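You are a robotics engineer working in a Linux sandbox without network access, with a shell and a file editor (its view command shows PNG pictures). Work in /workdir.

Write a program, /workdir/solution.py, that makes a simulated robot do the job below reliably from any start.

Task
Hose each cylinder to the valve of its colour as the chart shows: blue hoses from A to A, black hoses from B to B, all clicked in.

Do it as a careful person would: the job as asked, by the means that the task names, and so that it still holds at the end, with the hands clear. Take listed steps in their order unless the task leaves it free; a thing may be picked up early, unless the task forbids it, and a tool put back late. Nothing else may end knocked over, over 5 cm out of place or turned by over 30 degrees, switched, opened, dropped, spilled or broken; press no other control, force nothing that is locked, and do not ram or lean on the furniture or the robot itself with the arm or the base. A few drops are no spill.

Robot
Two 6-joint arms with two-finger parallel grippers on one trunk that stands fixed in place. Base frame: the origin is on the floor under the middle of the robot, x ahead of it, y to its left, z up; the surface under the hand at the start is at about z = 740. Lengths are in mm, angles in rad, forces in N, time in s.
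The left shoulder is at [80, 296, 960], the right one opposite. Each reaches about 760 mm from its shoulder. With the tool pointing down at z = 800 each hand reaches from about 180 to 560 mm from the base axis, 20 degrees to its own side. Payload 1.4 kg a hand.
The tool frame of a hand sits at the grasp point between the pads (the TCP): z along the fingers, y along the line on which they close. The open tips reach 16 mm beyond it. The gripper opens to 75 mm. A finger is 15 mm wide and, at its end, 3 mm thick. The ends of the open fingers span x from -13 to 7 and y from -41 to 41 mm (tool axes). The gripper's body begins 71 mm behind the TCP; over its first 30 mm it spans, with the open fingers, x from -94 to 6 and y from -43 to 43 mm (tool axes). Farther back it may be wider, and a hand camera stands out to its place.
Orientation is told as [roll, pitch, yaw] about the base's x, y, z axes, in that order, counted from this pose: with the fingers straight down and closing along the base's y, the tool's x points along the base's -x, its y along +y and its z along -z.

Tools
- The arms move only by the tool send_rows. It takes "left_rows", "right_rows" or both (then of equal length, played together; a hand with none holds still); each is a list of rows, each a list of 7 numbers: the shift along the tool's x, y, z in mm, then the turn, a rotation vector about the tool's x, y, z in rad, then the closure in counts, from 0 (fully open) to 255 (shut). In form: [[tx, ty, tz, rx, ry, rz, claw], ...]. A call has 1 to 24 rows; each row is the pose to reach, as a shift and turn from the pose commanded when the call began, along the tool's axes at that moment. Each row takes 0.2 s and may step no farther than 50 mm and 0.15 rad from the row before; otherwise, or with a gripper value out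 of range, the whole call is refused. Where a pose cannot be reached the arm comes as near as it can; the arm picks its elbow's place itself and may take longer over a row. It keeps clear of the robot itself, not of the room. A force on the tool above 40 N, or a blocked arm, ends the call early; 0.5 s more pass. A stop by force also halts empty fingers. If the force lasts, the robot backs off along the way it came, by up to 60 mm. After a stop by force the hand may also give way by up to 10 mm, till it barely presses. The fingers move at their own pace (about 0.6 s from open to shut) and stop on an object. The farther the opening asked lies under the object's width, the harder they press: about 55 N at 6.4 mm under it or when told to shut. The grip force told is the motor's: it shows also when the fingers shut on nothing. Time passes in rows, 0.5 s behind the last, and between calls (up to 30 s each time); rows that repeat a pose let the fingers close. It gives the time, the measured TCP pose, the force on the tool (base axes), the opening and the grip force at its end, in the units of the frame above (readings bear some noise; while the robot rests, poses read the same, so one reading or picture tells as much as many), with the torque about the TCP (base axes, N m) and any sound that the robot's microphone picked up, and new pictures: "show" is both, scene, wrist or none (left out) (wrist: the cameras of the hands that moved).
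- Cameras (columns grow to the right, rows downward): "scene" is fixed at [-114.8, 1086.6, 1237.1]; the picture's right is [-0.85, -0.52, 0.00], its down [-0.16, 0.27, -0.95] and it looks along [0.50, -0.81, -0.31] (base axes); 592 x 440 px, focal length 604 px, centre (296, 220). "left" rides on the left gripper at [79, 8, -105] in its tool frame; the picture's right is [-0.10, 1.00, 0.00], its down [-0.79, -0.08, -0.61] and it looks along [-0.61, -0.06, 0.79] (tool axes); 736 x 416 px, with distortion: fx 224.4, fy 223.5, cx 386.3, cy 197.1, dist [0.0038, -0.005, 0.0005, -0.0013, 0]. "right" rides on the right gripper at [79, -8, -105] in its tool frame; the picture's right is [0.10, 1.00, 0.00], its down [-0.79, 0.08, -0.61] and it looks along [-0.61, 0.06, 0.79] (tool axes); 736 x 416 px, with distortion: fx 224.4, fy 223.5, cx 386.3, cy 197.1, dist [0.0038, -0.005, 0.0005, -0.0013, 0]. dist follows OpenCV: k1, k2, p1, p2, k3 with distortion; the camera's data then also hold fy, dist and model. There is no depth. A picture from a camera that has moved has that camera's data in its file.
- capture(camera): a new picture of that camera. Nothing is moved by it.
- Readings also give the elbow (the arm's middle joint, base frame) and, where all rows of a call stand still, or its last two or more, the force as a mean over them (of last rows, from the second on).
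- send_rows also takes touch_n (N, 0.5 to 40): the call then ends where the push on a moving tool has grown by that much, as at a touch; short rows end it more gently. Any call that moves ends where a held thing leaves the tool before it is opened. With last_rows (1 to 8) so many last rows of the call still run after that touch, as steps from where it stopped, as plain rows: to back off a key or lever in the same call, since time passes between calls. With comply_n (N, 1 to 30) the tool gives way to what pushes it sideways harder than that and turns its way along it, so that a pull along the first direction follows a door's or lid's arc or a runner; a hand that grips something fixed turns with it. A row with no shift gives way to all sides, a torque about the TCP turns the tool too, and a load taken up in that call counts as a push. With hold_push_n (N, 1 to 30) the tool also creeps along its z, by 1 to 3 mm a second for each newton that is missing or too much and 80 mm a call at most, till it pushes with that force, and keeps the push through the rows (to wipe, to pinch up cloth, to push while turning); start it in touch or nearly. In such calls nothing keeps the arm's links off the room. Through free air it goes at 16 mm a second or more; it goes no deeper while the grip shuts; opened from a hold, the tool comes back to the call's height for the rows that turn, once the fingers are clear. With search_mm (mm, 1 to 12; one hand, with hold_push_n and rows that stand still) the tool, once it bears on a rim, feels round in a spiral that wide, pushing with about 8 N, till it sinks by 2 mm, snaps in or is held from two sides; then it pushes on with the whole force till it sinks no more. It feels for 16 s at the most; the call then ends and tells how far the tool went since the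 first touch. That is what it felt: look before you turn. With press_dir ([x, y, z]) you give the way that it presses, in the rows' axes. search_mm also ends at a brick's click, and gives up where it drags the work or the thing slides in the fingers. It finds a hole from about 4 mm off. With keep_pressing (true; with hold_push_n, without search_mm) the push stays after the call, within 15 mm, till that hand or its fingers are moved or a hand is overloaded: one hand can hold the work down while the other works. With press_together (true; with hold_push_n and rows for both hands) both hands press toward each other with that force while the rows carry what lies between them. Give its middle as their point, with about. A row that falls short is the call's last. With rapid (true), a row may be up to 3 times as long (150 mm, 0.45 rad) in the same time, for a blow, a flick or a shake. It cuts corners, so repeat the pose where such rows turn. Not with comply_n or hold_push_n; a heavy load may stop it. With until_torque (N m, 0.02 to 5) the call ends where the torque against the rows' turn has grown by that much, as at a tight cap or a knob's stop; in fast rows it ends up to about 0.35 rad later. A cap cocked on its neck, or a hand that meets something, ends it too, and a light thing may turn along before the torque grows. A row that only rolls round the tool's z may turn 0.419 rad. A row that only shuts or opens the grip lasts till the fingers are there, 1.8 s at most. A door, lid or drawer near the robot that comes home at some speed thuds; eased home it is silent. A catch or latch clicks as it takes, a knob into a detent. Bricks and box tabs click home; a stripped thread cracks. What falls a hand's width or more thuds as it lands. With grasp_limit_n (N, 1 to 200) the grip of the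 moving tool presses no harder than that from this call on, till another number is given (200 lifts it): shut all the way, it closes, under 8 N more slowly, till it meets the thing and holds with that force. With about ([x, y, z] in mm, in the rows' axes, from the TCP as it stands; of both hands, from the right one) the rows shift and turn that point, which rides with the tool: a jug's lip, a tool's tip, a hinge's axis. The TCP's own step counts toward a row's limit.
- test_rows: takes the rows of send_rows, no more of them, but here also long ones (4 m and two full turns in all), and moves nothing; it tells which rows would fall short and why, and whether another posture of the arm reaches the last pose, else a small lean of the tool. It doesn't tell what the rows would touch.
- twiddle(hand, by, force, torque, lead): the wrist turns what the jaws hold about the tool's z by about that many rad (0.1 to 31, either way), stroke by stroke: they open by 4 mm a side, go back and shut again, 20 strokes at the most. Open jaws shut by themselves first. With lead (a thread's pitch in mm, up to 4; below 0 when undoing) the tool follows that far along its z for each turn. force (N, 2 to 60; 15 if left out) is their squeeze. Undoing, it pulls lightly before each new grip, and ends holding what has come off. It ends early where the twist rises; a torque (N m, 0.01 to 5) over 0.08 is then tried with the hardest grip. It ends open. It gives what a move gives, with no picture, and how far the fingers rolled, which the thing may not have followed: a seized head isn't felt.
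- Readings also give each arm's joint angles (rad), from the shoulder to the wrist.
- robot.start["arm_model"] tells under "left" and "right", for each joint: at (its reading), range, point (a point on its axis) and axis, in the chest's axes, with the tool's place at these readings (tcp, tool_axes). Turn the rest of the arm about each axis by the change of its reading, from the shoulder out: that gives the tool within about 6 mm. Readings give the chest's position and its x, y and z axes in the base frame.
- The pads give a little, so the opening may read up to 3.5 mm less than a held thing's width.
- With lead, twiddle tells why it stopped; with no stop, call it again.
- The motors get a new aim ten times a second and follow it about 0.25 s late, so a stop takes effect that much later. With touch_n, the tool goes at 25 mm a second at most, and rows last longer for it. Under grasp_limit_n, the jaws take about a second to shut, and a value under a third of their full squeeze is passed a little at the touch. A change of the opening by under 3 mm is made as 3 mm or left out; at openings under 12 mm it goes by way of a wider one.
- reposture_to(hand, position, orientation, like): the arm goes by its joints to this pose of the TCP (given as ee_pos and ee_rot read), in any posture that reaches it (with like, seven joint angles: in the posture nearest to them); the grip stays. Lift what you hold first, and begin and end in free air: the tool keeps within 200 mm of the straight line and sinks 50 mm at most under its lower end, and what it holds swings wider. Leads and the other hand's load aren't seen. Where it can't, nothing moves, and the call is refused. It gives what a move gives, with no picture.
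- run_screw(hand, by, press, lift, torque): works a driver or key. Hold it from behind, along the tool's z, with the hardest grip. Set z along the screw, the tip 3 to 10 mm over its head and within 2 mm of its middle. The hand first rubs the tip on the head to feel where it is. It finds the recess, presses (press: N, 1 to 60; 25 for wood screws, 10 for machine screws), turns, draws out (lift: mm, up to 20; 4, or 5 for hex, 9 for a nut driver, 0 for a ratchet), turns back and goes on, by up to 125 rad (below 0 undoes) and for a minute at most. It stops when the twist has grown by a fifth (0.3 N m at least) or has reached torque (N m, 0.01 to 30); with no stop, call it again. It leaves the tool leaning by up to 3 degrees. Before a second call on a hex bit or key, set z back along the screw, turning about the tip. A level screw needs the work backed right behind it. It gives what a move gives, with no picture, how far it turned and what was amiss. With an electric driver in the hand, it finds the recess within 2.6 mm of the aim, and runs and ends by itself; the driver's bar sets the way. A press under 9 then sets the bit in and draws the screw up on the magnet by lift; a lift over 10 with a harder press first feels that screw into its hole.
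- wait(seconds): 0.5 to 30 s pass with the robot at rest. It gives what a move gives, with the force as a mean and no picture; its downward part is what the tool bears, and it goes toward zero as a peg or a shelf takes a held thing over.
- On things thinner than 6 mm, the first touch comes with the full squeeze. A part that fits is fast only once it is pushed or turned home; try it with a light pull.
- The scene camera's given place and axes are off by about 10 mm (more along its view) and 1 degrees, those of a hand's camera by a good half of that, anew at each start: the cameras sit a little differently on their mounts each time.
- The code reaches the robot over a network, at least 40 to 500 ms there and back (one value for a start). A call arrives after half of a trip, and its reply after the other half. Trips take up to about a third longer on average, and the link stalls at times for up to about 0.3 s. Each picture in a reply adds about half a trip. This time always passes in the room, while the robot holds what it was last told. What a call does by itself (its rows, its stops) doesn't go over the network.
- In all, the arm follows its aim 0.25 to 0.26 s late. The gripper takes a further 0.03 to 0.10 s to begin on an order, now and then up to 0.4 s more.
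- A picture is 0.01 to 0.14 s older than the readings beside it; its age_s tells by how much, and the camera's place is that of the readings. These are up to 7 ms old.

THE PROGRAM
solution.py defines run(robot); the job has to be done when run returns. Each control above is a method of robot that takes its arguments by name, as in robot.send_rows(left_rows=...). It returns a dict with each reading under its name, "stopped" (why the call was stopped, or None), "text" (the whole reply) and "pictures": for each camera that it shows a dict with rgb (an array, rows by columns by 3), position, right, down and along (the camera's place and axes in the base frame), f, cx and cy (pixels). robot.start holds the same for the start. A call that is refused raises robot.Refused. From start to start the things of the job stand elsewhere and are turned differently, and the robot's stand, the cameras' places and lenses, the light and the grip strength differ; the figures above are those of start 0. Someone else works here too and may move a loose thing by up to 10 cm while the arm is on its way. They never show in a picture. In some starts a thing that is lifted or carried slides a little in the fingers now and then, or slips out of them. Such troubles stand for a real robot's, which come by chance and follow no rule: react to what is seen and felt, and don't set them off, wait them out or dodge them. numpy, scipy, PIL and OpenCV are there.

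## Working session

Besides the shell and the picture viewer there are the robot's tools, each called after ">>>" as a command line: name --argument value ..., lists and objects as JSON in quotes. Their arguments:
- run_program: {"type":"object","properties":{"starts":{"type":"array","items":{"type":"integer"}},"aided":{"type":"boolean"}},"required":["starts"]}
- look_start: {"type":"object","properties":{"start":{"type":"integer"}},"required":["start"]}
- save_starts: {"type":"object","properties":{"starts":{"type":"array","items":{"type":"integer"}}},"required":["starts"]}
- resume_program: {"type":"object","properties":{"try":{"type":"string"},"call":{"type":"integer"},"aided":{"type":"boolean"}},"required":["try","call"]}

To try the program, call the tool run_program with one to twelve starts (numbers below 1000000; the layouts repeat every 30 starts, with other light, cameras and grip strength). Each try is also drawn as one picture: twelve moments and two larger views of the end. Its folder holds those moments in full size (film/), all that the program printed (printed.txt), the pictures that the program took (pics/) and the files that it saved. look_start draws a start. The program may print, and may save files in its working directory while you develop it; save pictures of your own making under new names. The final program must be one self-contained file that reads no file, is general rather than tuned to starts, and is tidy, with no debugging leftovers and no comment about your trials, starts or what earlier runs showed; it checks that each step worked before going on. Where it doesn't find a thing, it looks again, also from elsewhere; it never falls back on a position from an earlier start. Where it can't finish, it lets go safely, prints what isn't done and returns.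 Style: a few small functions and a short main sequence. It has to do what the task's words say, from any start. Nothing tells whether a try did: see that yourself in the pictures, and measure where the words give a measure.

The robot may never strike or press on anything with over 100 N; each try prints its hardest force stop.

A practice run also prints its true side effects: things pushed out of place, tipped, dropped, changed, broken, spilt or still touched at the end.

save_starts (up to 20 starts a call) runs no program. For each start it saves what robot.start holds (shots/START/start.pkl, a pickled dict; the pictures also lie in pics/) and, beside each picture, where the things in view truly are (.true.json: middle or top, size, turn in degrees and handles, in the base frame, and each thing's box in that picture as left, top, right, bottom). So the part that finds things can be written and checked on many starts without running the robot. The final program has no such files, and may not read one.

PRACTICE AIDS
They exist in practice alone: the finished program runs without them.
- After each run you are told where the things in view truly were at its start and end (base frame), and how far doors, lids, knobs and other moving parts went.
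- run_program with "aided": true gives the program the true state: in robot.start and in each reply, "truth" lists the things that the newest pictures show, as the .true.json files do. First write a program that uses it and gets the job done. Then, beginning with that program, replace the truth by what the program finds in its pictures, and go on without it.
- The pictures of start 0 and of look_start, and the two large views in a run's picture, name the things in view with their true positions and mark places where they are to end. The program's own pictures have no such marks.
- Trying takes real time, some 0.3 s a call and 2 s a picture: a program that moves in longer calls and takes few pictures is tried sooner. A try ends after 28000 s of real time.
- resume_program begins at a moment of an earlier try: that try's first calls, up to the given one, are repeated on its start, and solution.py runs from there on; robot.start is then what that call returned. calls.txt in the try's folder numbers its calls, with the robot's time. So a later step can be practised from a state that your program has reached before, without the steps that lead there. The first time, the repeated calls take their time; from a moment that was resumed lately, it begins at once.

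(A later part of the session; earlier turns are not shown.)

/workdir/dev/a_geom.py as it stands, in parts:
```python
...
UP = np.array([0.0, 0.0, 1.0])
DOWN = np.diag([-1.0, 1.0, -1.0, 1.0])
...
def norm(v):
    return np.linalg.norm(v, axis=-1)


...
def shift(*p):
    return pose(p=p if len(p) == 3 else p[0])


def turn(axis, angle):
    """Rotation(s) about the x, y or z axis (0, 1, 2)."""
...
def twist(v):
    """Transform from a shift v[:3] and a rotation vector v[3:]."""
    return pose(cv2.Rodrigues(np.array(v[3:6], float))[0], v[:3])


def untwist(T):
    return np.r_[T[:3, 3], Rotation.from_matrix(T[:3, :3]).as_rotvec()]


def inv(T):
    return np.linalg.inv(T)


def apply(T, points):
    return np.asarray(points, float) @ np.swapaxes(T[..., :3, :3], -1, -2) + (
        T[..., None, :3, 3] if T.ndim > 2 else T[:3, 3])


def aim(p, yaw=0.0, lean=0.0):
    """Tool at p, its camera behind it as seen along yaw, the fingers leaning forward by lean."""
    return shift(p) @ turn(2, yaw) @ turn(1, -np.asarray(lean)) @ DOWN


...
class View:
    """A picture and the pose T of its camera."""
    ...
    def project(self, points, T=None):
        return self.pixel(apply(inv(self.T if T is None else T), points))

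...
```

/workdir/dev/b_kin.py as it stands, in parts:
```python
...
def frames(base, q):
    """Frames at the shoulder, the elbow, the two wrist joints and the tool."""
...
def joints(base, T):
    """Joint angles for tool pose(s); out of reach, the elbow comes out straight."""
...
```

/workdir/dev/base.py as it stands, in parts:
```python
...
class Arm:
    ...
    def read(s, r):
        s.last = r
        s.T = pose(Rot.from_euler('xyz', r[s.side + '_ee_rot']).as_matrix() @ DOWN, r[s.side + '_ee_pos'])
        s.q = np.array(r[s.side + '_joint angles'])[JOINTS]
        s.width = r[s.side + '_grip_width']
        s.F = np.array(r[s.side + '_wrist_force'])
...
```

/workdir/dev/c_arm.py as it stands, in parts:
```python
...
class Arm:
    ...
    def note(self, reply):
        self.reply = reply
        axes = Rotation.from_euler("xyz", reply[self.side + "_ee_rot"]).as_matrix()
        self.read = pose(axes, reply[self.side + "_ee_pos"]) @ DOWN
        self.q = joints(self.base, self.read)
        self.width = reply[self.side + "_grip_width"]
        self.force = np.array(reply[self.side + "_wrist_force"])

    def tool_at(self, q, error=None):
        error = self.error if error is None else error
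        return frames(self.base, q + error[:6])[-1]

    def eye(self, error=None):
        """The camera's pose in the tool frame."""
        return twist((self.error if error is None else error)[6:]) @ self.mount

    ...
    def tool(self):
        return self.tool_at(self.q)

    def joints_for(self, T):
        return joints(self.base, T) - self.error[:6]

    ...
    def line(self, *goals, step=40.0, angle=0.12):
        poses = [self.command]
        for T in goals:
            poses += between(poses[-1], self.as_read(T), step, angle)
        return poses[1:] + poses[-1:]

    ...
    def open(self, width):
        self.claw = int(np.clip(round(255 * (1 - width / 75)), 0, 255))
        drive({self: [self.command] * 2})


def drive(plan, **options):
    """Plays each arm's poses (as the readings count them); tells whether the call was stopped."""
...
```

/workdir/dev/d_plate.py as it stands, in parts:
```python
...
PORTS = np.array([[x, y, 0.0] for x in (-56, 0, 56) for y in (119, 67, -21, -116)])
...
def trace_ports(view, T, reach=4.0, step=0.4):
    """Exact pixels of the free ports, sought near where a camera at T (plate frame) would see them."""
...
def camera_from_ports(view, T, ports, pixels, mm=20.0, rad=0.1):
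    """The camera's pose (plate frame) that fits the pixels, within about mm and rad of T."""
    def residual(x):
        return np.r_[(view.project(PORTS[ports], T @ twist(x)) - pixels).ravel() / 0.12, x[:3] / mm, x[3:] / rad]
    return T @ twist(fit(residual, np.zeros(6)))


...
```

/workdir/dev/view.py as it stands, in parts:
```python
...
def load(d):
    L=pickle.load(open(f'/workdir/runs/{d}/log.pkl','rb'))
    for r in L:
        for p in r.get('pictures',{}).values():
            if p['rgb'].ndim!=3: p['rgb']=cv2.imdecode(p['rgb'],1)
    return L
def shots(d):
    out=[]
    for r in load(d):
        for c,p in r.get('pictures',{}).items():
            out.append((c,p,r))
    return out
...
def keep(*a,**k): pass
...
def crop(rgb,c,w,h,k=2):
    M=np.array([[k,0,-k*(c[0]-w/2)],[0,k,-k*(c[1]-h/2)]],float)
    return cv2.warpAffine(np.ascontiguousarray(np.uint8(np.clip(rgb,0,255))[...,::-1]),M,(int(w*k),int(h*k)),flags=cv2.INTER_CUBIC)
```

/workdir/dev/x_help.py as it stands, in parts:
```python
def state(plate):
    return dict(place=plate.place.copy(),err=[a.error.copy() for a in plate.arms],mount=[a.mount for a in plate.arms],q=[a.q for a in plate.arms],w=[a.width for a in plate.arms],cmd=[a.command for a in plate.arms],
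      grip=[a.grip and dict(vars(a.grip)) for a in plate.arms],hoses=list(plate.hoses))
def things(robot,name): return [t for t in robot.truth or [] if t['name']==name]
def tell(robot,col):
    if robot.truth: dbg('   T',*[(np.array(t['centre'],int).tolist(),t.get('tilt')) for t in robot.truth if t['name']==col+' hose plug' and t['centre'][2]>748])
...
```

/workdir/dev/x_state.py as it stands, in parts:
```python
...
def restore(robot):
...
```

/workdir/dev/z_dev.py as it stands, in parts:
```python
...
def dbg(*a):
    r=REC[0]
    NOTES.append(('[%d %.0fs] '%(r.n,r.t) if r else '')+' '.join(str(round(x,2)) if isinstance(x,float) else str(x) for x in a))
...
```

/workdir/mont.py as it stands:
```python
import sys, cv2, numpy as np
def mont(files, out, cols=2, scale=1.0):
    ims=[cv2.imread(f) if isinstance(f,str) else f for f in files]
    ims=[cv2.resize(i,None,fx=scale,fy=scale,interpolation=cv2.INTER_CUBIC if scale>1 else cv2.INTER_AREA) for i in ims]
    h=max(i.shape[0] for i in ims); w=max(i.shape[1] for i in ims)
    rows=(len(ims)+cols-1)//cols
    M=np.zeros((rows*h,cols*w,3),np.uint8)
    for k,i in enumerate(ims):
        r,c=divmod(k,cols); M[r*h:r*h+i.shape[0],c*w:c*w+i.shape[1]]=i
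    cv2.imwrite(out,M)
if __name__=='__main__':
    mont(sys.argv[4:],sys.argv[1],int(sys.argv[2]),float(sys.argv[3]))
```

View /workdir/v/m.png

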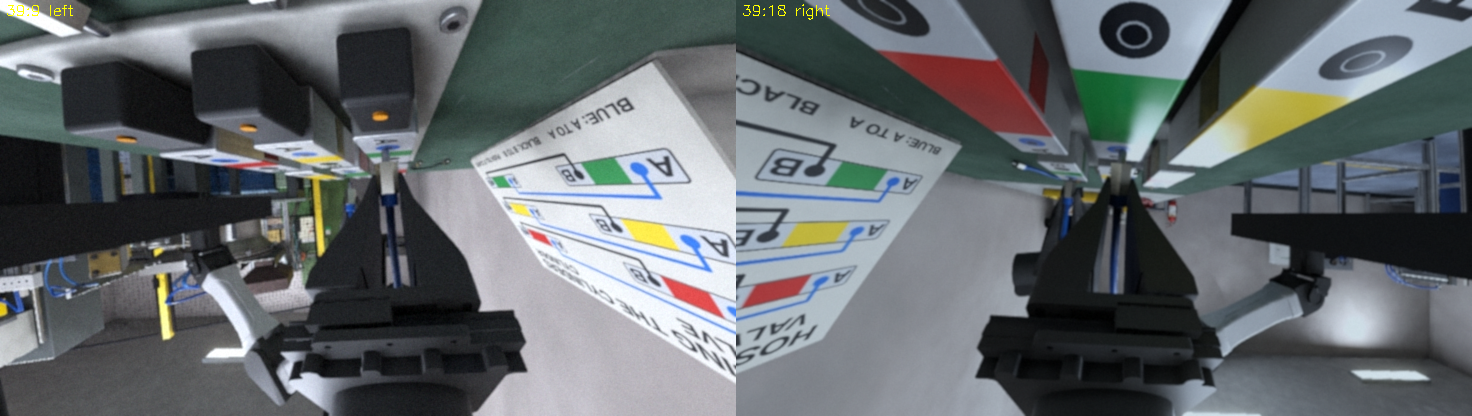

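```bash
cd /workdir/dev; cat > h_insert.py <<'EOF'


# ---------------------------------------------------------------- plugging in

STIFFNESS = np.array([80, 80, 80, 10, 10, 10]) * 1000.0  # of the joints, N mm per rad
TILT = np.radians(15)


class Plugging:
    """An arm that brings its plug to a port; offsets count from the port, with x pointing away from the hand."""

    def __init__(self, arm, plate, port, yaw):
        self.arm, self.plate, self.sag = arm, plate, np.zeros(6)
        self.on_plate = shift(PORTS[port]) @ turn(2, yaw)
        self.frame = plate.T @ self.on_plate

    @property
    def tip(self):
        return (inv(self.frame) @ self.arm.tool @ self.arm.grip.plug)[:3, 3]

    def pose(self, tilt, offset):
        T = aim([0, 0, 0], 0, self.arm.grip.slant - tilt)
        return self.frame @ shift(offset - apply(T, self.arm.grip.plug[:3, 3])) @ T

    def aims(self, tilt, offset, push=0.0):
        """What the soft joints have to be told so that they hold this pose while the plug pushes down."""
        q = self.arm.joints_for(self.pose(tilt, offset))
        height = (self.arm.tool_at(q + 1e-4 * np.eye(7, 6)) @ self.arm.grip.plug)[:, 2, 3]
        return q + self.sag - push * (height[:6] - height[6]) / 1e-4 / STIFFNESS

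    def play(self, aims):
        drive({self.arm: list(frames(self.arm.base, np.array(aims))[-1])})

    def ease(self, goal, rows=4, shake=8):
        """Goes to these aims, then shakes the friction out of the joints."""
        start = joints(self.arm.base, self.arm.command)
        rows = max(rows, int(abs(goal - start).max() / 0.04) + 1)
        dither = np.linspace(0.010, 0.002, shake) * (-1) ** np.arange(shake)
        self.play([*np.linspace(start, goal, rows + 1)[1:], *(goal + dither[:, None]), goal])

    def hover(self, tilt, offset):
        for _ in range(3):
            self.ease(self.aims(tilt, offset), 2, 6)
            miss = self.arm.joints_for(self.pose(tilt, offset)) - self.arm.q
            if norm(self.tip - offset) < 0.5:
                break
            self.sag = self.sag + miss

    def look(self):
        view = self.arm.view()
        T = inv(self.frame @ inv(self.on_plate)) @ view.T
        for reach in (6.0, 3.0):
            ports, pixels = trace_ports(view, T, reach)
            if len(ports):
                T = camera_from_ports(view, T, ports, pixels, 3, 0.01)
        old = self.frame
        self.frame = view.T @ inv(T) @ self.on_plate
        dbg('  look', self.arm.side, ports, untwist(inv(old) @ self.frame))
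        keep('hover', side=self.arm.side, frame=self.frame, T=view.T, plug=self.arm.tool @ self.arm.grip.plug, st=state(self.plate))
        return view
EOF
cat > e28.py <<'EOF'
def run(robot):
    plate=restore(robot); L,R=plate.arms
    R.grip.plug=R.grip.plug@shift(-24,0,0)@turn(1,np.radians(-5))@shift(24,0,0); dbg(np.degrees(R.grip.slant)); R.grip.plug[1,3]=0; L.grip.plug[1,3]=0
    J=[Plugging(L,plate,8,-1.3),Plugging(R,plate,6,1.0)]
    drive({j.arm:j.arm.line(shift(0,0,60)@j.arm.tool,j.pose(TILT,[0,0,70]),j.pose(TILT,[0,0,14]),step=20) for j in J})
    for j in J:
        a=j.arm
        j.hover(TILT,[0,0,10]); j.look(); dbg('tip',j.tip,'sag',j.sag); tell(robot,'blue')
        j.hover(TILT,[0,0,4]); j.look(); dbg('tip',j.tip,'sag',j.sag); tell(robot,'blue')
        for y in (0,1,-1,2,-2):
            j.hover(TILT,[5,y,3]); t=[j.tip]
            j.ease(j.aims(TILT,[5,y,0],4)); t.append(j.tip)
            for x in (2,-1,-4,-7):
                j.ease(j.aims(TILT,[x,y,-1],5),3,6); t.append(j.tip)
            dbg(a.side,y,*[k.round(1) for k in t],a.force)
            if y==0: j.look(); tell(robot,'blue')
            p=j.tip; j.ease(j.aims(TILT,p),3,6); j.ease(j.aims(TILT,[p[0],p[1],6]),4,0)
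EOF
./build.sh a_geom.py b_kin.py c_arm.py d_plate.py e_plugs.py f_fetch.py g_take.py h_insert.py x_help.py x_state.py e28.py
```

```text
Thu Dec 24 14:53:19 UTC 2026
```

>>> resume_program --try "034_start39" --call 85 --aided true

```text
start 39: the program ran to its end; ended at 434 s after 121 calls; force stops 0; side effects: air blue hose0 a is still touched; air blue hose0 b is still touched; picture: runs/036_start39/film.png
truly, at the start (base frame, mm): blue air hose middle [323.0, 293.0, 744.0]; blue hose plug middle [280.0, 200.0, 746.0], turned -7.0 degrees; blue hose plug middle [342.0, 192.0, 746.0], turned -7.0 degrees; blue air hose middle [495.0, 290.0, 744.0]; blue hose plug middle [467.0, 191.0, 746.0], turned 1.0 degrees; blue hose plug middle [529.0, 192.0, 746.0], turned 1.0 degrees; blue air hose middle [619.0, 297.0, 744.0]; blue hose plug middle [609.0, 195.0, 746.0], turned 12.0 degrees; blue hose plug middle [670.0, 207.0, 746.0], turned 12.0 degrees; black air hose middle [390.0, -435.0, 744.0]; black hose plug middle [363.0, -335.0, 746.0], turned -3.0 degrees; black hose plug middle [425.0, -338.0, 746.0], turned -3.0 degrees; black air hose middle [469.0, -355.0, 744.0]; black hose plug middle [439.0, -256.0, 746.0], turned 0.0 degrees; black hose plug middle [501.0, -257.0, 746.0], turned 0.0 degrees; black air hose middle [632.0, -377.0, 744.0]
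truly, at the end (base frame, mm): blue air hose middle [530.0, 28.0, 889.0]; blue hose plug middle [550.0, 94.0, 802.0], turned -164.0 degrees; blue hose plug middle [503.0, -40.0, 796.0], turned 120.0 degrees; blue air hose middle [495.0, 290.0, 744.0]; blue hose plug middle [467.0, 191.0, 746.0], turned 1.0 degrees; blue hose plug middle [529.0, 192.0, 746.0], turned 1.0 degrees; blue air hose middle [619.0, 297.0, 744.0]; blue hose plug middle [609.0, 195.0, 746.0], turned 12.0 degrees; blue hose plug middle [670.0, 207.0, 746.0], turned 12.0 degrees; black air hose middle [390.0, -435.0, 744.0]; black hose plug middle [363.0, -335.0, 746.0], turned -3.0 degrees; black hose plug middle [425.0, -338.0, 746.0], turned -3.0 degrees; black air hose middle [469.0, -355.0, 744.0]; black hose plug middle [439.0, -256.0, 746.0], turned 0.0 degrees; black hose plug middle [501.0, -257.0, 746.0], turned 0.0 degrees; black air hose middle [632.0, -377.0, 744.0]
```

```bash
cd /workdir/dev; cat ../runs/036_start39/notes.txt | cut -c1-260
cat > t30.py <<'EOF'
from view import *
import os
if os.path.exists("/workdir/v/m.png"): os.remove("/workdir/v/m.png")
G={'dbg':dbg,'keep':keep}
for f in 'a_geom b_kin c_arm d_plate e_plugs'.split(): exec(open(f+'.py').read(),G)
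globals().update(G)
L=load(sys.argv[1]); S={r['n']:(c,p,r) for c,p,r in shots(sys.argv[1])} if 0 else {r['n']:(c,p) for r in L for c,p in r.get('pictures',{}).items()}
ims=[]; sel=list(map(int,sys.argv[2].split(','))) if len(sys.argv)>2 else None
for r in L:
    if r.get('tag')=='hover' and (sel is None or r['n'] in sel):
        c,p=S[r['n']]; v=View(p,r['T']); k=6; w,h=64,80
        c0=v.project(apply(r['plug'],[-12,0,0])); im=crop(v.rgb,c0,w,h,k)
        def dot(P,col):
            for q in v.project(P).reshape(-1,2): cv2.circle(im,tuple(np.int32(np.round((q-c0+[w/2,h/2])*k))),1,col,-1)
        a=np.arange(0,6.28,0.5); ring=np.c_[np.cos(a),np.sin(a),0*a]
        dot(apply(r['frame'],8.5*ring),(0,255,255)); dot(apply(r['frame'],[0,0,0]),(0,255,255))
        dot(apply(r['plug'],[[x,0,0] for x in(0,-10,-30,-38)]),(0,0,255))
        cv2.putText(im,'%d %s'%(r['n'],c),(5,15),0,0.5,(0,255,255),1); ims.append(im)
mont(ims,'/workdir/v/m.png',min(4,len(ims)))
EOF
python3 t30.py 036_start39
```

```text
[3 146s] 57.41
[8 158s]   look left [0 1 2 4 5 8] [ 2.383 -1.264  1.28   0.002 -0.003 -0.005]
[8 158s] tip [ 0.425  1.149 12.116] sag [ 0.003  0.004 -0.001  0.001  0.    -0.003]
[8 158s]    T ([557, 92, 808], 15) ([501, -41, 811], 17)
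[12 166s]   look left [0 1 4 5 8] [-0.65  -0.008 -0.362 -0.001  0.001  0.002]
[12 166s] tip [-0.164 -1.262  2.807] sag [ 0.003 -0.003  0.005 -0.007  0.001 -0.001]
[12 166s]    T ([555, 92, 799], 15) ([501, -41, 810], 17)
[20 187s] left 0 [ 5.  -0.3  1.8] [ 2.2 -2.1 -1. ] [ 2.6 -2.6 -1.5] [ 0.9 -1.3 -1.6] [ 0.2 -1.  -1.7] [-1.  -0.8 -1.8] [ 0.6 -1.5  4. ]
[21 187s]   look left [] [-0.  0.  0.  0.  0.  0.]
[21 187s]    T ([554, 90, 796], 14) ([501, -41, 809], 17)
[31 213s] left 1 [4.9 0.7 3.7] [ 1.5  1.  -2.6] [-0.2  1.7 -3.5] [-0.1  1.9 -3.4] [-0.5  1.9 -4.1] [-0.7  2.4 -3.8] [ 1.7 -2.2  3.9]
[41 238s] left -1 [ 4.3 -0.3  2.9] [ 2.7 -3.5 -1.2] [ 1.3 -2.9 -1.3] [ 1.1 -2.7 -1.7] [ 0.8 -2.8 -1.6] [-0.6 -2.2 -1.6] [ 0.  -0.9  3.6]
[51 264s] left 2 [3.4 1.7 3.7] [ 2.2  0.7 -2.6] [ 0.6  1.7 -3.7] [ 0.2  1.9 -3.9] [-0.2  1.8 -3.4] [-0.7  2.2 -3.5] [ 2.2 -1.   3.5]
[61 290s] left -2 [ 7.6 -2.4  1.5] [ 2.2 -4.8 -1.4] [ 1.2 -4.6 -1.8] [ 0.9 -4.5 -1.5] [-0.3 -4.6 -1.9] [-2.6 -4.7 -1.9] [ 0.9 -2.   4.8]
[67 301s]   look right [ 1  2  6 10 11] [ 0.433  0.24   0.497 -0.001 -0.001 -0.001]
[67 301s] tip [0.241 0.385 9.83 ] sag [-0.003 -0.005 -0.001 -0.    -0.001 -0.001]
[67 301s]    T ([548, 94, 798], 16) ([502, -40, 805], 17)
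[71 309s]   look right [ 1  2  6 10 11] [ 0.304  0.867  0.082  0.001 -0.001  0.002]
[71 309s] tip [0.773 0.296 4.164] sag [-0.003 -0.003 -0.003  0.001 -0.001  0.002]
[71 309s]    T ([548, 94, 798], 16) ([502, -39, 799], 17)
[79 330s] right 0 [ 4.2 -0.6  2.8] [ 1.6  1.4 -0.1] [ 0.9  1.  -0.2] [ 0.7  0.5 -0.3] [ 0.2 -0.1 -0.5] [-3.6 -1.9 -1.4] [1.7 0.5 3.6]
[80 330s]   look right [ 2 11] [-2.013 -1.403 -1.082  0.001  0.002 -0.003]
[80 330s]    T ([549, 94, 800], 16) ([501, -42, 795], 17)
[90 356s] right 1 [5.3 1.1 3.3] [3.2 2.6 1.1] [2.9 2.4 1.1] [2.3 1.4 0.7] [1.9 1.6 0.5] [ 0.2 -1.1 -0.2] [1.8 2.1 2.7]
[99 379s] right -1 [ 5.2 -0.8  3.1] [ 2.3  1.2 -1. ] [ 1.2 -0.3 -1.2] [ 0.7 -1.1 -1. ] [ 0.6 -1.4 -1.1] [ 0.5 -1.7 -1.2] [2.2 1.1 4.3]
[109 404s] right 2 [4.9 2.9 2.7] [ 2.1  0.1 -0.6] [ 1.5  1.1 -1.4] [ 0.6 -1.1 -1.3] [ 0.6 -1.3 -1.1] [ 0.5 -1.2 -0.9] [2.9 1.  1.6]
[119 430s] right -2 [ 7.5 -2.7  4.2] [ 3.4 -1.5  0.3] [ 1.4 -1.3 -1.2] [ 1.1 -1.7 -0.6] [ 0.9 -1.7 -1. ] [ 0.8 -1.7 -1.4] [1.1 1.9 3.9]
cpu 1
```

View /workdir/v/m.png

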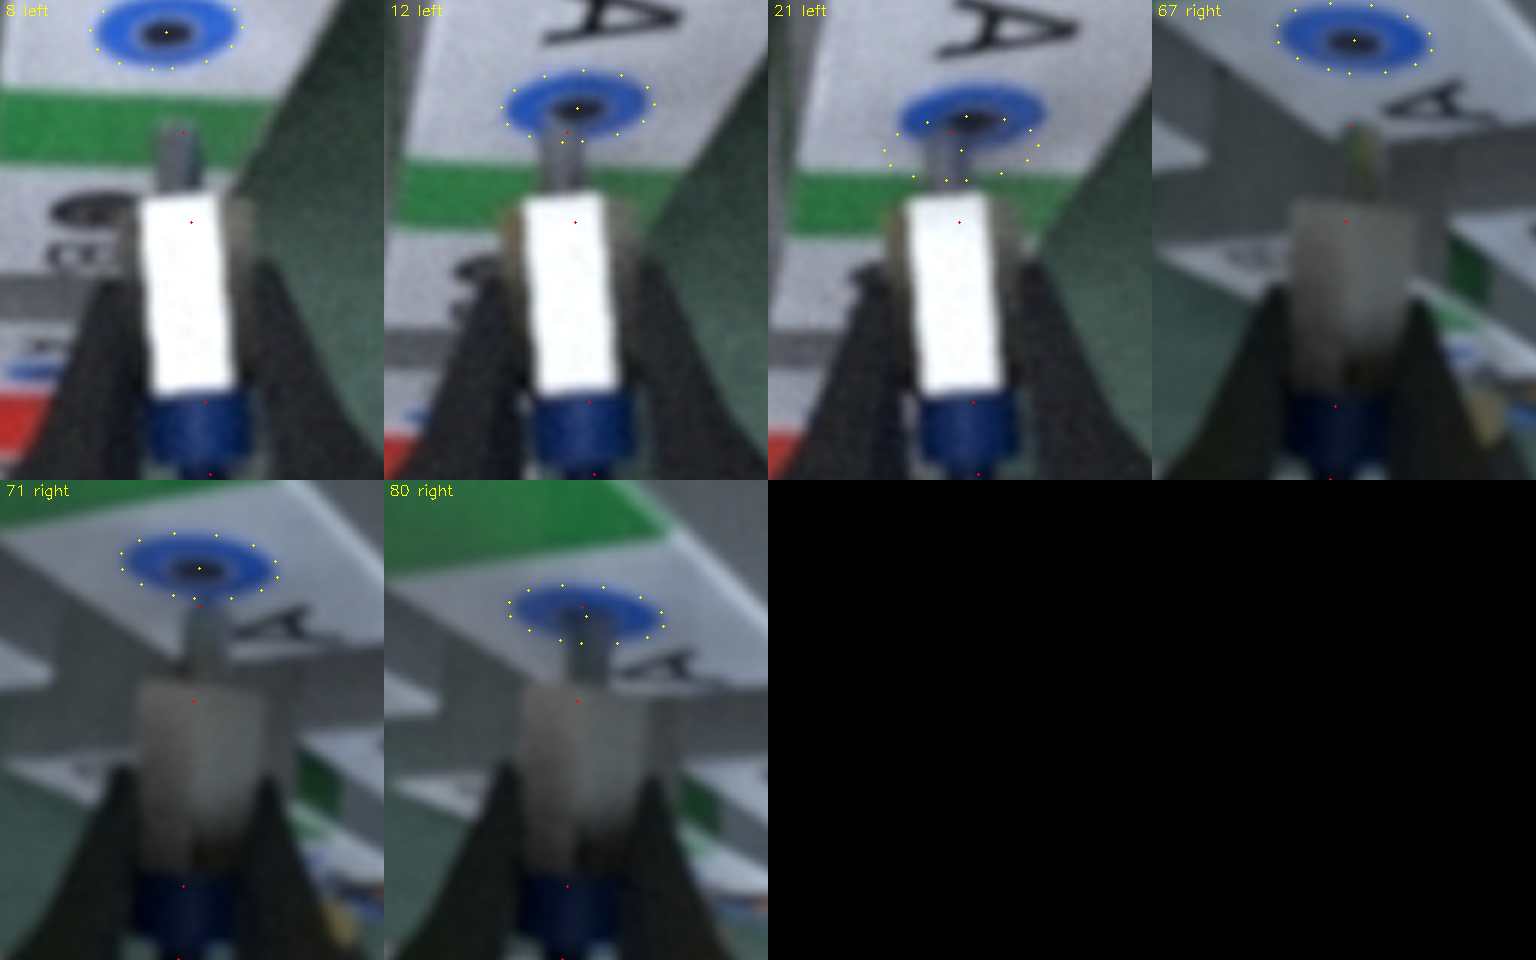

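```bash
cd /workdir/dev; cat > e29.py <<'EOF'
def run(robot):
    plate=restore(robot); L,R=plate.arms
    R.grip.plug=R.grip.plug@shift(-24,0,0)@turn(1,np.radians(-5))@shift(24,0,0); dbg(np.degrees(R.grip.slant)); R.grip.plug[1,3]=0; L.grip.plug[1,3]=0
    J=[Plugging(L,plate,8,-1.3),Plugging(R,plate,6,1.0)]
    drive({j.arm:j.arm.line(shift(0,0,60)@j.arm.tool,j.pose(TILT,[0,0,70]),j.pose(TILT,[0,0,14]),step=20) for j in J})
    for j in J:
        a=j.arm
        j.hover(TILT,[0,0,10]); j.look()
        for tilt in np.radians([15,9]):
          for x0,y in ((0,0),(2,2),(2,-2),(-2,2),(-2,-2)):
            j.hover(tilt,[7+x0,y,3]); t=[j.tip]
            j.ease(j.aims(tilt,[7+x0,y,0],5),3,4); t.append(j.tip)
            k=np.arange(48); xs=np.linspace(6,-6,48)+x0; ys=y+4.5*np.sin(k*2*np.pi/6)*np.minimum(1,(48-k)/8)
            Q=[j.aims(tilt,[x,yy,-1.5],5.5) for x,yy in zip(xs,ys)]
            j.play(Q[:24]); t.append(j.tip); j.play(Q[24:]); t.append(j.tip)
            p=j.tip; j.ease(j.aims(0.03,p-[0,0,2],8),8,8); t.append(j.tip)
            a.view(); tr=min(things(robot,'blue hose plug'),key=lambda t:norm(np.array(t['centre'])-a.tool[:3,3]))
            dbg(a.side,round(np.degrees(tilt)),x0,y,*[k.round(1) for k in t],a.force,tr['centre'],tr['tilt'])
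            p=j.tip; j.ease(j.aims(0.03,p),4,4); j.ease(j.aims(0.03,[p[0],p[1],8]),5,4)
EOF
./build.sh a_geom.py b_kin.py c_arm.py d_plate.py e_plugs.py f_fetch.py g_take.py h_insert.py x_help.py x_state.py e29.py
```

```text
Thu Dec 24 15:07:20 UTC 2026
```

>>> resume_program --try "034_start39" --call 85 --aided true

```text
start 39: the program ran to its end; ended at 780 s after 210 calls; force stops 0; side effects: air blue hose0 a is still touched; air blue hose0 b is still touched; picture: runs/037_start39/film.png
truly, at the start (base frame, mm): blue air hose middle [323.0, 293.0, 744.0]; blue hose plug middle [280.0, 200.0, 746.0], turned -7.0 degrees; blue hose plug middle [342.0, 192.0, 746.0], turned -7.0 degrees; blue air hose middle [495.0, 290.0, 744.0]; blue hose plug middle [467.0, 191.0, 746.0], turned 1.0 degrees; blue hose plug middle [529.0, 192.0, 746.0], turned 1.0 degrees; blue air hose middle [619.0, 297.0, 744.0]; blue hose plug middle [609.0, 195.0, 746.0], turned 12.0 degrees; blue hose plug middle [670.0, 207.0, 746.0], turned 12.0 degrees; black air hose middle [390.0, -435.0, 744.0]; black hose plug middle [363.0, -335.0, 746.0], turned -3.0 degrees; black hose plug middle [425.0, -338.0, 746.0], turned -3.0 degrees; black air hose middle [469.0, -355.0, 744.0]; black hose plug middle [439.0, -256.0, 746.0], turned 0.0 degrees; black hose plug middle [501.0, -257.0, 746.0], turned 0.0 degrees; black air hose middle [632.0, -377.0, 744.0]
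truly, at the end (base frame, mm): blue air hose middle [523.0, 31.0, 894.0]; blue hose plug middle [552.0, 97.0, 804.0], turned -163.0 degrees; blue hose plug middle [499.0, -45.0, 803.0], turned 118.0 degrees; blue air hose middle [495.0, 290.0, 744.0]; blue hose plug middle [467.0, 191.0, 746.0], turned 1.0 degrees; blue hose plug middle [529.0, 192.0, 746.0], turned 1.0 degrees; blue air hose middle [619.0, 297.0, 744.0]; blue hose plug middle [609.0, 195.0, 746.0], turned 12.0 degrees; blue hose plug middle [670.0, 207.0, 746.0], turned 12.0 degrees; black air hose middle [390.0, -435.0, 744.0]; black hose plug middle [363.0, -335.0, 746.0], turned -3.0 degrees; black hose plug middle [425.0, -338.0, 746.0], turned -3.0 degrees; black air hose middle [469.0, -355.0, 744.0]; black hose plug middle [439.0, -256.0, 746.0], turned 0.0 degrees; black hose plug middle [501.0, -257.0, 746.0], turned 0.0 degrees; black air hose middle [632.0, -377.0, 744.0]
```

```bash
cd /workdir/dev; cat ../runs/037_start39/notes.txt | cut -c1-260
```

```text
[3 146s] 57.41
[7 155s]   look left [0 1 4 5 8] [ 1.076 -0.575  0.786  0.    -0.003 -0.002]
[15 180s] left 15 0 0 [6.6 0.2 2.1] [ 4.8 -1.3 -1.3] [ 3.7 -1.1 -1.6] [ 2.7 -0.7 -1.9] [ 3.5 -1.5 -2.7] [-0.8  0.7  7.8] [555.0, 91.0, 797.0] 1
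[25 211s] left 15 2 2 [9.1 3.4 7. ] [ 5.3 -0.1 -1.7] [ 5.   0.3 -1.3] [ 3.   1.4 -1.8] [ 3.6  0.3 -3.4] [-3.5 -0.7  8.2] [557.0, 91.0, 797.0] 1
[35 242s] left 15 2 -2 [ 8.9 -3.3  0.5] [ 5.3 -4.2 -1.2] [ 5.2 -4.4 -0.9] [ 3.2 -3.3 -1.5] [ 3.2 -4.  -2.7] [ 0.9 -1.1  8.2] [552.0, 89.0, 797.0] 2
[45 273s] left 15 -2 2 [4.8 2.3 4.2] [ 1.3  0.9 -3. ] [ 0.6  1.  -3.6] [-0.2  1.6 -3.9] [ 0.8  0.3 -6.7] [ 2.2 -0.1  6.9] [556.0, 94.0, 792.0] 2
[55 304s] left 15 -2 -2 [ 5.6 -2.7  1.9] [ 1.4 -3.9 -1.5] [ 1.1 -3.5 -1.7] [-0.1 -3.4 -1.9] [ 0.3 -4.4 -2.9] [ 0.1 -1.2  5.7] [552.0, 93.0, 797.0] 2
[65 335s] left 9 0 0 [6.4 0.1 2. ] [ 4.  -3.3 -1.7] [ 2.4 -2.1 -1.4] [ 1.  -1.7 -1.9] [ 1.1 -2.  -2.1] [2.3 0.6 6.8] [553.0, 92.0, 797.0] 2
[75 365s] left 9 2 2 [8.8 1.5 2.4] [ 5.5 -1.5 -1.6] [ 4.4 -0.7 -1.4] [ 3.2 -0.1 -1.8] [ 3.7 -1.1 -2.8] [-0.5 -0.7  7.7] [555.0, 90.0, 797.0] 2
[85 395s] left 9 2 -2 [ 9.9 -3.2  3. ] [ 5.6 -3.4 -1.8] [ 4.2 -2.6 -1.6] [ 3.6 -2.2 -1.8] [ 3.2 -2.4 -3.1] [0.8 0.1 9.2] [553.0, 89.0, 797.0] 2
[95 426s] left 9 -2 2 [5.6 1.5 2.5] [ 2.1  0.6 -3.5] [ 0.3  1.6 -3.4] [-0.3  1.9 -4.2] [ 0.2  0.8 -7. ] [0.4 0.2 6.6] [556.0, 94.0, 793.0] 2
[105 456s] left 9 -2 -2 [ 4.7 -1.3  3.7] [ 1.8 -4.6 -1.8] [-0.3 -3.  -1.7] [-1.3 -2.7 -1.9] [-1.7 -2.8 -3.4] [-2.1 -0.2  9.6] [552.0, 94.0, 797.0] 3
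[111 469s]   look right [ 1  2  6 10 11] [ 0.872  1.485  0.293  0.001 -0.001  0.003]
[119 494s] right 15 0 0 [ 7.1 -0.2  4.2] [ 4.3  2.4 -0.3] [ 2.5 -0.2 -0.3] [ 2.1  0.  -0. ] [ 2.6  1.2 -1.3] [1.9 0.9 7.4] [500.0, -38.0, 797.0] 4
[129 526s] right 15 2 2 [10.2  2.4  3.3] [ 7.6  3.2 -0.3] [ 6.6  2.5 -0.4] [ 4.3  2.8 -0.3] [ 3.9  3.6 -1.5] [-0.3  0.6  8.1] [499.0, -35.0, 796.0] 5
[139 559s] right 15 2 -2 [ 8.4 -2.8  2.5] [ 6.9 -1.3  0.1] [ 5.3 -2.6 -0.4] [ 3.5 -2.5 -0.3] [ 3.8 -1.4 -1.3] [-1.2 -1.   8.5] [503.0, -39.0, 797.0] 5
[149 591s] right 15 -2 2 [5.6 2.9 4.3] [ 1.7  3.1 -0.7] [ 1.5  2.7 -0.6] [ 0.8  2.5 -0.5] [ 0.9  3.2 -1.6] [-1.1  1.   8. ] [497.0, -38.0, 796.0] 4
[158 620s] right 15 -2 -2 [ 5.  -1.6  2.8] [ 2.1 -0.5 -0.3] [ 1.3 -1.1 -0.4] [ 0.3 -1.1 -0.2] [ 0.3  0.  -1.3] [-0.5  0.5  8.5] [500.0, -41.0, 797.0] 5
[168 651s] right 9 0 0 [7.5 0.4 3.6] [ 3.6  1.4 -0.4] [ 2.8  0.4 -0.8] [ 0.1  0.7 -0.6] [ 0.1  1.4 -1.6] [-0.4  0.1  7.9] [499.0, -40.0, 797.0] 5
[178 682s] right 9 2 2 [9.3 4.1 2.3] [ 6.3  2.7 -0.7] [ 5.5  2.1 -0.7] [ 1.3  2.  -0.8] [ 1.4  2.8 -1.6] [-1.9  0.2  8.2] [498.0, -38.0, 797.0] 5
[188 713s] right 9 2 -2 [ 8.8 -2.   3.2] [ 6.1 -0.1 -0.4] [ 4.8 -1.4 -0.8] [ 3.  -1.3 -0.5] [ 3.2 -0.8 -1.6] [-1.   0.1  8. ] [502.0, -38.0, 797.0] 6
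[198 744s] right 9 -2 2 [5.6 2.6 3.5] [ 0.8  4.  -0.3] [-0.4  2.9 -0.9] [-1.6  2.9 -0.6] [-2.2  3.3 -1.6] [-1.  -0.3  8. ] [496.0, -40.0, 797.0] 6
[208 774s] right 9 -2 -2 [ 5.3 -2.4  3. ] [ 2.6  0.2 -0.3] [-1.2 -3.4 -2. ] [-1.3 -3.1 -2.3] [-1.6 -2.7 -4.7] [0.7 1.1 7.8] [501.0, -43.0, 794.0] 7
cpu 2
```

```bash
cd /workdir/dev; python3 - <<'EOF'
from view import *
from scipy.spatial.transform import Rotation as Ro
L=load('035_start39')
for r in L:
    if r.get('call')=='send_rows' and r['n']>=8:
        o=[]
        for s in('left','right'):
            R=Ro.from_euler('xyz',r[s+'_ee_rot']).as_matrix(); o+=[np.round(r[s+'_ee_pos'],1),'lean %.1f'%np.degrees(np.arccos(R[2,2]))]
        print(r['n'],r['t'],*o)
print([r for r in L if r.get('n')==10 and 'text' in r][0]['text'][-700:])
EOF
cd ../runs; for d in 029_* 030_* 031_* 032_* 033_* 034_* 035_* 036_* 037_*; do echo $d $(stat -c %y $d/film.png | cut -c12-19) $(tail -1 $d/calls.txt | cut -c1-40) $(ls $d/pics | wc -l); done; stat -c %y ../dev/e2[3-9].py | cut -c12-19
```

```text
8 154.9 [556.4 110.8 816.3] lean 56.8 [500.8 -50.7 823.8] lean 47.9
10 173.9 [559.9 112.4 807.7] lean 64.2 [500.9 -51.3 823.3] lean 47.9
12 191.0 [560.9 115.7 807.7] lean 64.7 [500.8 -51.6 822.9] lean 47.9
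14 192.3 [560.8 115.7 807.5] lean 64.7 [502.5 -52.2 814.1] lean 48.3
15 193.6 [560.8 115.7 807.5] lean 64.7 [501.5 -52.3 811.5] lean 48.2
16 194.6 [560.8 115.7 807.5] lean 64.7 [502.  -51.5 810.2] lean 48.3
17 195.6 [560.8 115.7 807.5] lean 64.7 [501.4 -52.1 810.8] lean 48.3
19 214.7 [560.8 115.7 807.3] lean 64.7 [501.5 -46.5 805.9] lean 49.9
21 231.9 [560.8 115.7 807.3] lean 64.7 [501.8 -47.  805.7] lean 50.5
p_width: 13.5
left_grasp_force: 58.0
left_joint angles: [0.112, 1.14, 0.0, 0.984, 0.874, 0.456, -1.37]
left_elbow: [317.8, 271.0, 1070.1]
right_ee_pos: [500.9, -51.3, 823.3]
right_ee_rot: [-0.016, -0.836, 1.59]
right_wrist_force: [0.2, -0.3, 0.3]
right_mean force: [-0.07, 0.26, 0.07]
right_torque: [-0.03, 0.05, -0.02]
right_grip_width: 11.9
right_grasp_force: 57.9
right_joint angles: [0.339, 0.812, 0.0, 1.428, 0.548, 0.796, -1.1]
right_elbow: [258.9, -230.1, 1141.9]
left joints allow a turn about the tool's z of: [0.524, -0.873]
the left tool went since the first touch: [1.6, 2.9, -3.3]
chest position: [-0.2, -0.1, 959.9]
chest axes: [[1.0, 0.0, 0.0003], [0.0, 1.0, 0.0], [-0.0003, 0.0, 1.0]]
029_start32 00:00:00 107 212.1 s send_rows 60
029_start36 00:00:00 110 230.2 s send_rows 58
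029_start39 00:00:00 106 214.5 s send_rows 60
030_start32 00:00:00 124 217.1 s send_rows 70
030_start36 00:00:00 137 266.6 s send_rows 74
030_start39 00:00:00 147 263.2 s send_rows 86
031_start39 00:00:00 134 190.6 s send_rows 4
032_start39 00:00:00 125 208.2 s send_rows 6
033_start39 00:00:00 159 275.6 s send_rows 52
034_start32 00:00:00 143 252.4 s send_rows 78
034_start36 00:00:00 142 277.6 s send_rows 82
034_start39 00:00:00 149 267.8 s send_rows 84
035_start39 00:00:00 107 232.0 s capture 18
036_start39 00:00:00 206 433.9 s send_rows 18
037_start39 00:00:00 295 779.7 s send_rows 50
14:09:39
14:18:01
14:21:53
14:29:05
14:41:50
14:53:19
15:07:20
```

```bash
cd /workdir/dev; cat > e30.py <<'EOF'
def run(robot):
    plate=restore(robot); L,R=plate.arms
    R.grip.plug=R.grip.plug@shift(-24,0,0)@turn(1,np.radians(-5))@shift(24,0,0); dbg(np.degrees(R.grip.slant)); R.grip.plug[1,3]=0; L.grip.plug[1,3]=0
    J=[Plugging(L,plate,8,-1.3),Plugging(R,plate,6,1.0)]
    drive({j.arm:j.arm.line(shift(0,0,60)@j.arm.tool,j.pose(TILT,[0,0,70]),j.pose(TILT,[0,0,14]),step=20) for j in J})
    for j,hole in zip(J,([-0.2,1.8],[-1.2,-3.0])):
        a=j.arm; tilt=np.radians(12)
        j.hover(TILT,[0,0,10]); j.look()
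        for x0,y in ((2,2),(2,-2),(-2,2),(-2,-2)):
            j.hover(tilt,[hole[0]+x0,hole[1]+y,2.5]); t=[j.tip]
            d=a.command[:3,:3].T@-UP
            r=robot.send_rows(**{a.side+'_rows':[[0,0,0,0,0,0,255]]*2},hold_push_n=8,search_mm=4,press_dir=d.tolist()); a.note(r); a.command=a.read
            t.append(j.tip); ln=np.degrees(a.grip.slant-np.arccos(-a.tool[2,2]))
            p=j.tip; j.ease(j.aims(0.03,p-[0,0,2],8),6,6); t.append(j.tip)
            dbg(a.side,x0,y,*[k.round(1) for k in t],'tilt',ln,a.force)
            p=j.tip; j.ease(j.aims(0.03,p),3,2); j.ease(j.aims(0.03,[p[0],p[1],8]),3,0)
EOF
./build.sh a_geom.py b_kin.py c_arm.py d_plate.py e_plugs.py f_fetch.py g_take.py h_insert.py x_help.py x_state.py e30.py
```

```text
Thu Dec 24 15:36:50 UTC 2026
```

>>> resume_program --try "034_start39" --call 85 --aided true

```text
start 39: the program ran to its end; ended at 420 s after 68 calls; force stops 0; side effects: air blue hose0 a is still touched; air blue hose0 b is still touched; picture: runs/038_start39/film.png
truly, at the start (base frame, mm): blue air hose middle [323.0, 293.0, 744.0]; blue hose plug middle [280.0, 200.0, 746.0], turned -7.0 degrees; blue hose plug middle [342.0, 192.0, 746.0], turned -7.0 degrees; blue air hose middle [495.0, 290.0, 744.0]; blue hose plug middle [467.0, 191.0, 746.0], turned 1.0 degrees; blue hose plug middle [529.0, 192.0, 746.0], turned 1.0 degrees; blue air hose middle [619.0, 297.0, 744.0]; blue hose plug middle [609.0, 195.0, 746.0], turned 12.0 degrees; blue hose plug middle [670.0, 207.0, 746.0], turned 12.0 degrees; black air hose middle [390.0, -435.0, 744.0]; black hose plug middle [363.0, -335.0, 746.0], turned -3.0 degrees; black hose plug middle [425.0, -338.0, 746.0], turned -3.0 degrees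; black air hose middle [469.0, -355.0, 744.0]; black hose plug middle [439.0, -256.0, 746.0], turned 0.0 degrees; black hose plug middle [501.0, -257.0, 746.0], turned 0.0 degrees; black air hose middle [632.0, -377.0, 744.0]
truly, at the end (base frame, mm): blue air hose middle [521.0, 32.0, 884.0]; blue hose plug middle [545.0, 110.0, 797.0], turned -162.0 degrees; blue hose plug middle [500.0, -57.0, 797.0], turned 118.0 degrees; blue air hose middle [495.0, 290.0, 744.0]; blue hose plug middle [467.0, 191.0, 746.0], turned 1.0 degrees; blue air hose middle [619.0, 297.0, 744.0]; blue hose plug middle [609.0, 195.0, 746.0], turned 12.0 degrees; blue hose plug middle [670.0, 207.0, 746.0], turned 12.0 degrees; black air hose middle [390.0, -435.0, 744.0]; black hose plug middle [363.0, -335.0, 746.0], turned -3.0 degrees; black hose plug middle [425.0, -338.0, 746.0], turned -3.0 degrees; black air hose middle [469.0, -355.0, 744.0]; black hose plug middle [439.0, -256.0, 746.0], turned 0.0 degrees; black hose plug middle [501.0, -257.0, 746.0], turned 0.0 degrees; black air hose middle [632.0, -377.0, 744.0]; black hose plug middle [611.0, -276.0, 746.0], turned -6.0 degrees
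```

```bash
cd /workdir/dev; cat ../runs/038_start39/notes.txt | cut -c1-200
```

```text
[3 146s] 57.41
[8 158s]   look left [0 1 2 4 5 8] [ 0.372 -0.383  0.45   0.    -0.001 -0.001]
[12 184s]   >> the left tool went since the first touch: [0.7, -0.7, -0.8]
[13 187s] left 2 2 [0.1 3.1 1. ] [ 6.5  8.1 -2.6] [ 3.8  8.4 -5.3] tilt 6.73 [ 0.4  0.9 16.6]
[19 216s]   >> the left tool went since the first touch: [0.2, 0.6, -1.5]
[20 219s] left 2 -2 [-0.6 -0.7 -2.4] [ 3.7 -1.5 -5.3] [ 0.8 -3.1 -9.6] tilt 11.1 [ 1.5 -1.5  9.4]
[26 248s]   >> the left tool went since the first touch: [0.6, 0.0, -0.3]
[27 251s] left -2 2 [-5.  -1.4 -1.2] [-2.6 -1.2 -2. ] [-5.9  1.3 -3.3] tilt 10.3 [-3.8 -0.9 10.5]
[33 280s]   >> the left tool went since the first touch: [0.6, -1.1, -4.0]
[34 284s] left -2 -2 [-3.2 -4.2  0. ] [-0.5  1.4 -5.8] [-1.7  0.8 -6. ] tilt 3.37 [ 2.2 -5.6  7.4]
[40 294s]   look right [ 1  2  6 10 11] [ 0.103 -0.578  0.278  0.001 -0.001  0.   ]
[44 313s]   >> the right tool went since the first touch: [9.3, 7.1, -0.3]
[45 316s] right 2 2 [ 1.  -0.5  2.6] [14.5 -5.6 -0. ] [13.6 -4.6 -2.7] tilt 9.11 [-1.4 -0.7 12.3]
[51 345s]   >> the right tool went since the first touch: [0.4, 0.9, -0.7]
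[52 349s]   >> stopped in row 13 (right hand): the arm was blocked; the commanded pose is now the measured one
[52 349s] right 2 -2 [ 1.  -5.5  0.7] [ 2.9 -7.7 -1.6] [ 10.8 -10.3   7.6] tilt 7.22 [-0.5  0.5 -1.4]
[58 379s]   >> the right tool went since the first touch: [-2.9, -0.2, -1.5]
[59 383s] right -2 2 [-4.3  0.5  0.8] [ 1.9  2.4 -3.1] [ 0.5  3.6 -6. ] tilt 7.33 [-1.6 -4.4 13.6]
[65 413s]   >> the right tool went since the first touch: [0.0, 0.2, -0.4]
[66 416s] right -2 -2 [ 0.3 -1.5  0.3] [ 1.9  1.6 -2.8] [-1.1 -1.8 -4.7] tilt 10.87 [0.4 3.4 8.6]
cpu 1
```

```bash
cd /workdir/dev; cat > t31.py <<'EOF'
from view import *
G={'dbg':dbg,'keep':keep}
for f in 'a_geom b_kin'.split(): exec(open(f+'.py').read(),G)
globals().update(G)
def rd(r,s): return pose(Rotation.from_euler("xyz", r[s + "_ee_rot"]).as_matrix(), r[s + "_ee_pos"]) @ DOWN
for d in sys.argv[1:]:
    L=load(d)
    for s in('left','right'):
        base=np.array(L[0]["arm_model"][s]["point"][0]) * [1, 1, 0] + L[0]["chest position"]
        cmd=rd(L[0],s); q0=joints(base,cmd); D=[]
        for r in L:
            if r.get('call')=='send_rows' and s+'_rows' in r['kw']:
                P=np.array([cmd]+[cmd@twist(x[:6]) for x in r['kw'][s+'_rows']]); cmd=P[-1]; Q=joints(base,P); q=joints(base,rd(r,s))
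                if r['stopped'] or 'out of reach' in r['text']: cmd=rd(r,s); q0=q; continue
                if len(Q)>5 and np.abs(Q[-1]-Q[-2]).max()<1e-4:
                    v=Q[-1]-Q[-5]; mono=(np.sign(Q[-2]-Q[-3])==np.sign(v))&(abs(v)>0.05)
                    D.append((np.where(mono,np.sign(v),0),Q[-1]-q,r[s+'_grip_width']))
                q0=q
        S=np.array([x[0] for x in D]); E=np.array([x[1] for x in D])*1000
        print(d,s,' | '.join('%+.1f±%.1f %+.1f±%.1f'%(np.median(E[S[:,j]>0,j]),E[S[:,j]>0,j].std(),np.median(E[S[:,j]<0,j]),E[S[:,j]<0,j].std()) for j in range(6)))
EOF
python3 t31.py 034_start32 034_start36 034_start39 2>&1 | grep -v Warn
```

```text
034_start32 left +3.7±2.7 -5.2±4.2 | +10.4±2.3 -7.6±7.7 | +7.3±5.9 -7.6±9.0 | +1.0±7.2 -13.6±7.0 | +5.1±3.6 -7.3±1.8 | +9.0±4.9 -1.2±4.0
034_start32 right +1.4±2.7 -3.7±3.9 | +5.7±5.3 -3.8±4.2 | +0.8±5.4 -6.2±10.9 | +2.8±7.9 -6.8±7.7 | +5.2±2.5 -3.5±2.6 | +0.4±4.8 -3.4±2.8
034_start36 left +4.3±1.8 -3.4±3.0 | +5.5±4.9 -2.6±3.5 | +4.2±3.8 -4.0±7.4 | +3.5±5.3 -3.3±5.4 | +3.4±2.6 -5.1±0.9 | +1.7±3.1 -7.1±4.7
034_start36 right +2.9±3.6 -1.8±2.4 | +4.8±4.8 -8.0±2.9 | +1.7±4.6 -5.7±8.8 | +4.3±5.1 -4.4±4.1 | +4.2±1.4 -3.5±1.5 | +4.6±1.9 -4.8±3.4
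034_start39 left +3.0±1.8 -3.3±1.8 | +6.2±2.8 -4.9±3.1 | +2.9±3.9 -3.4±4.8 | +2.8±1.7 -2.2±7.0 | +5.9±1.5 -2.9±2.6 | +4.2±3.4 -1.2±2.0
034_start39 right +2.1±2.9 -2.9±1.9 | +6.1±1.8 -5.7±1.9 | +1.4±2.9 -6.6±2.3 | +6.2±2.7 -0.5±3.0 | +5.7±1.6 -5.8±1.8 | +6.8±3.1 -4.2±3.1
```

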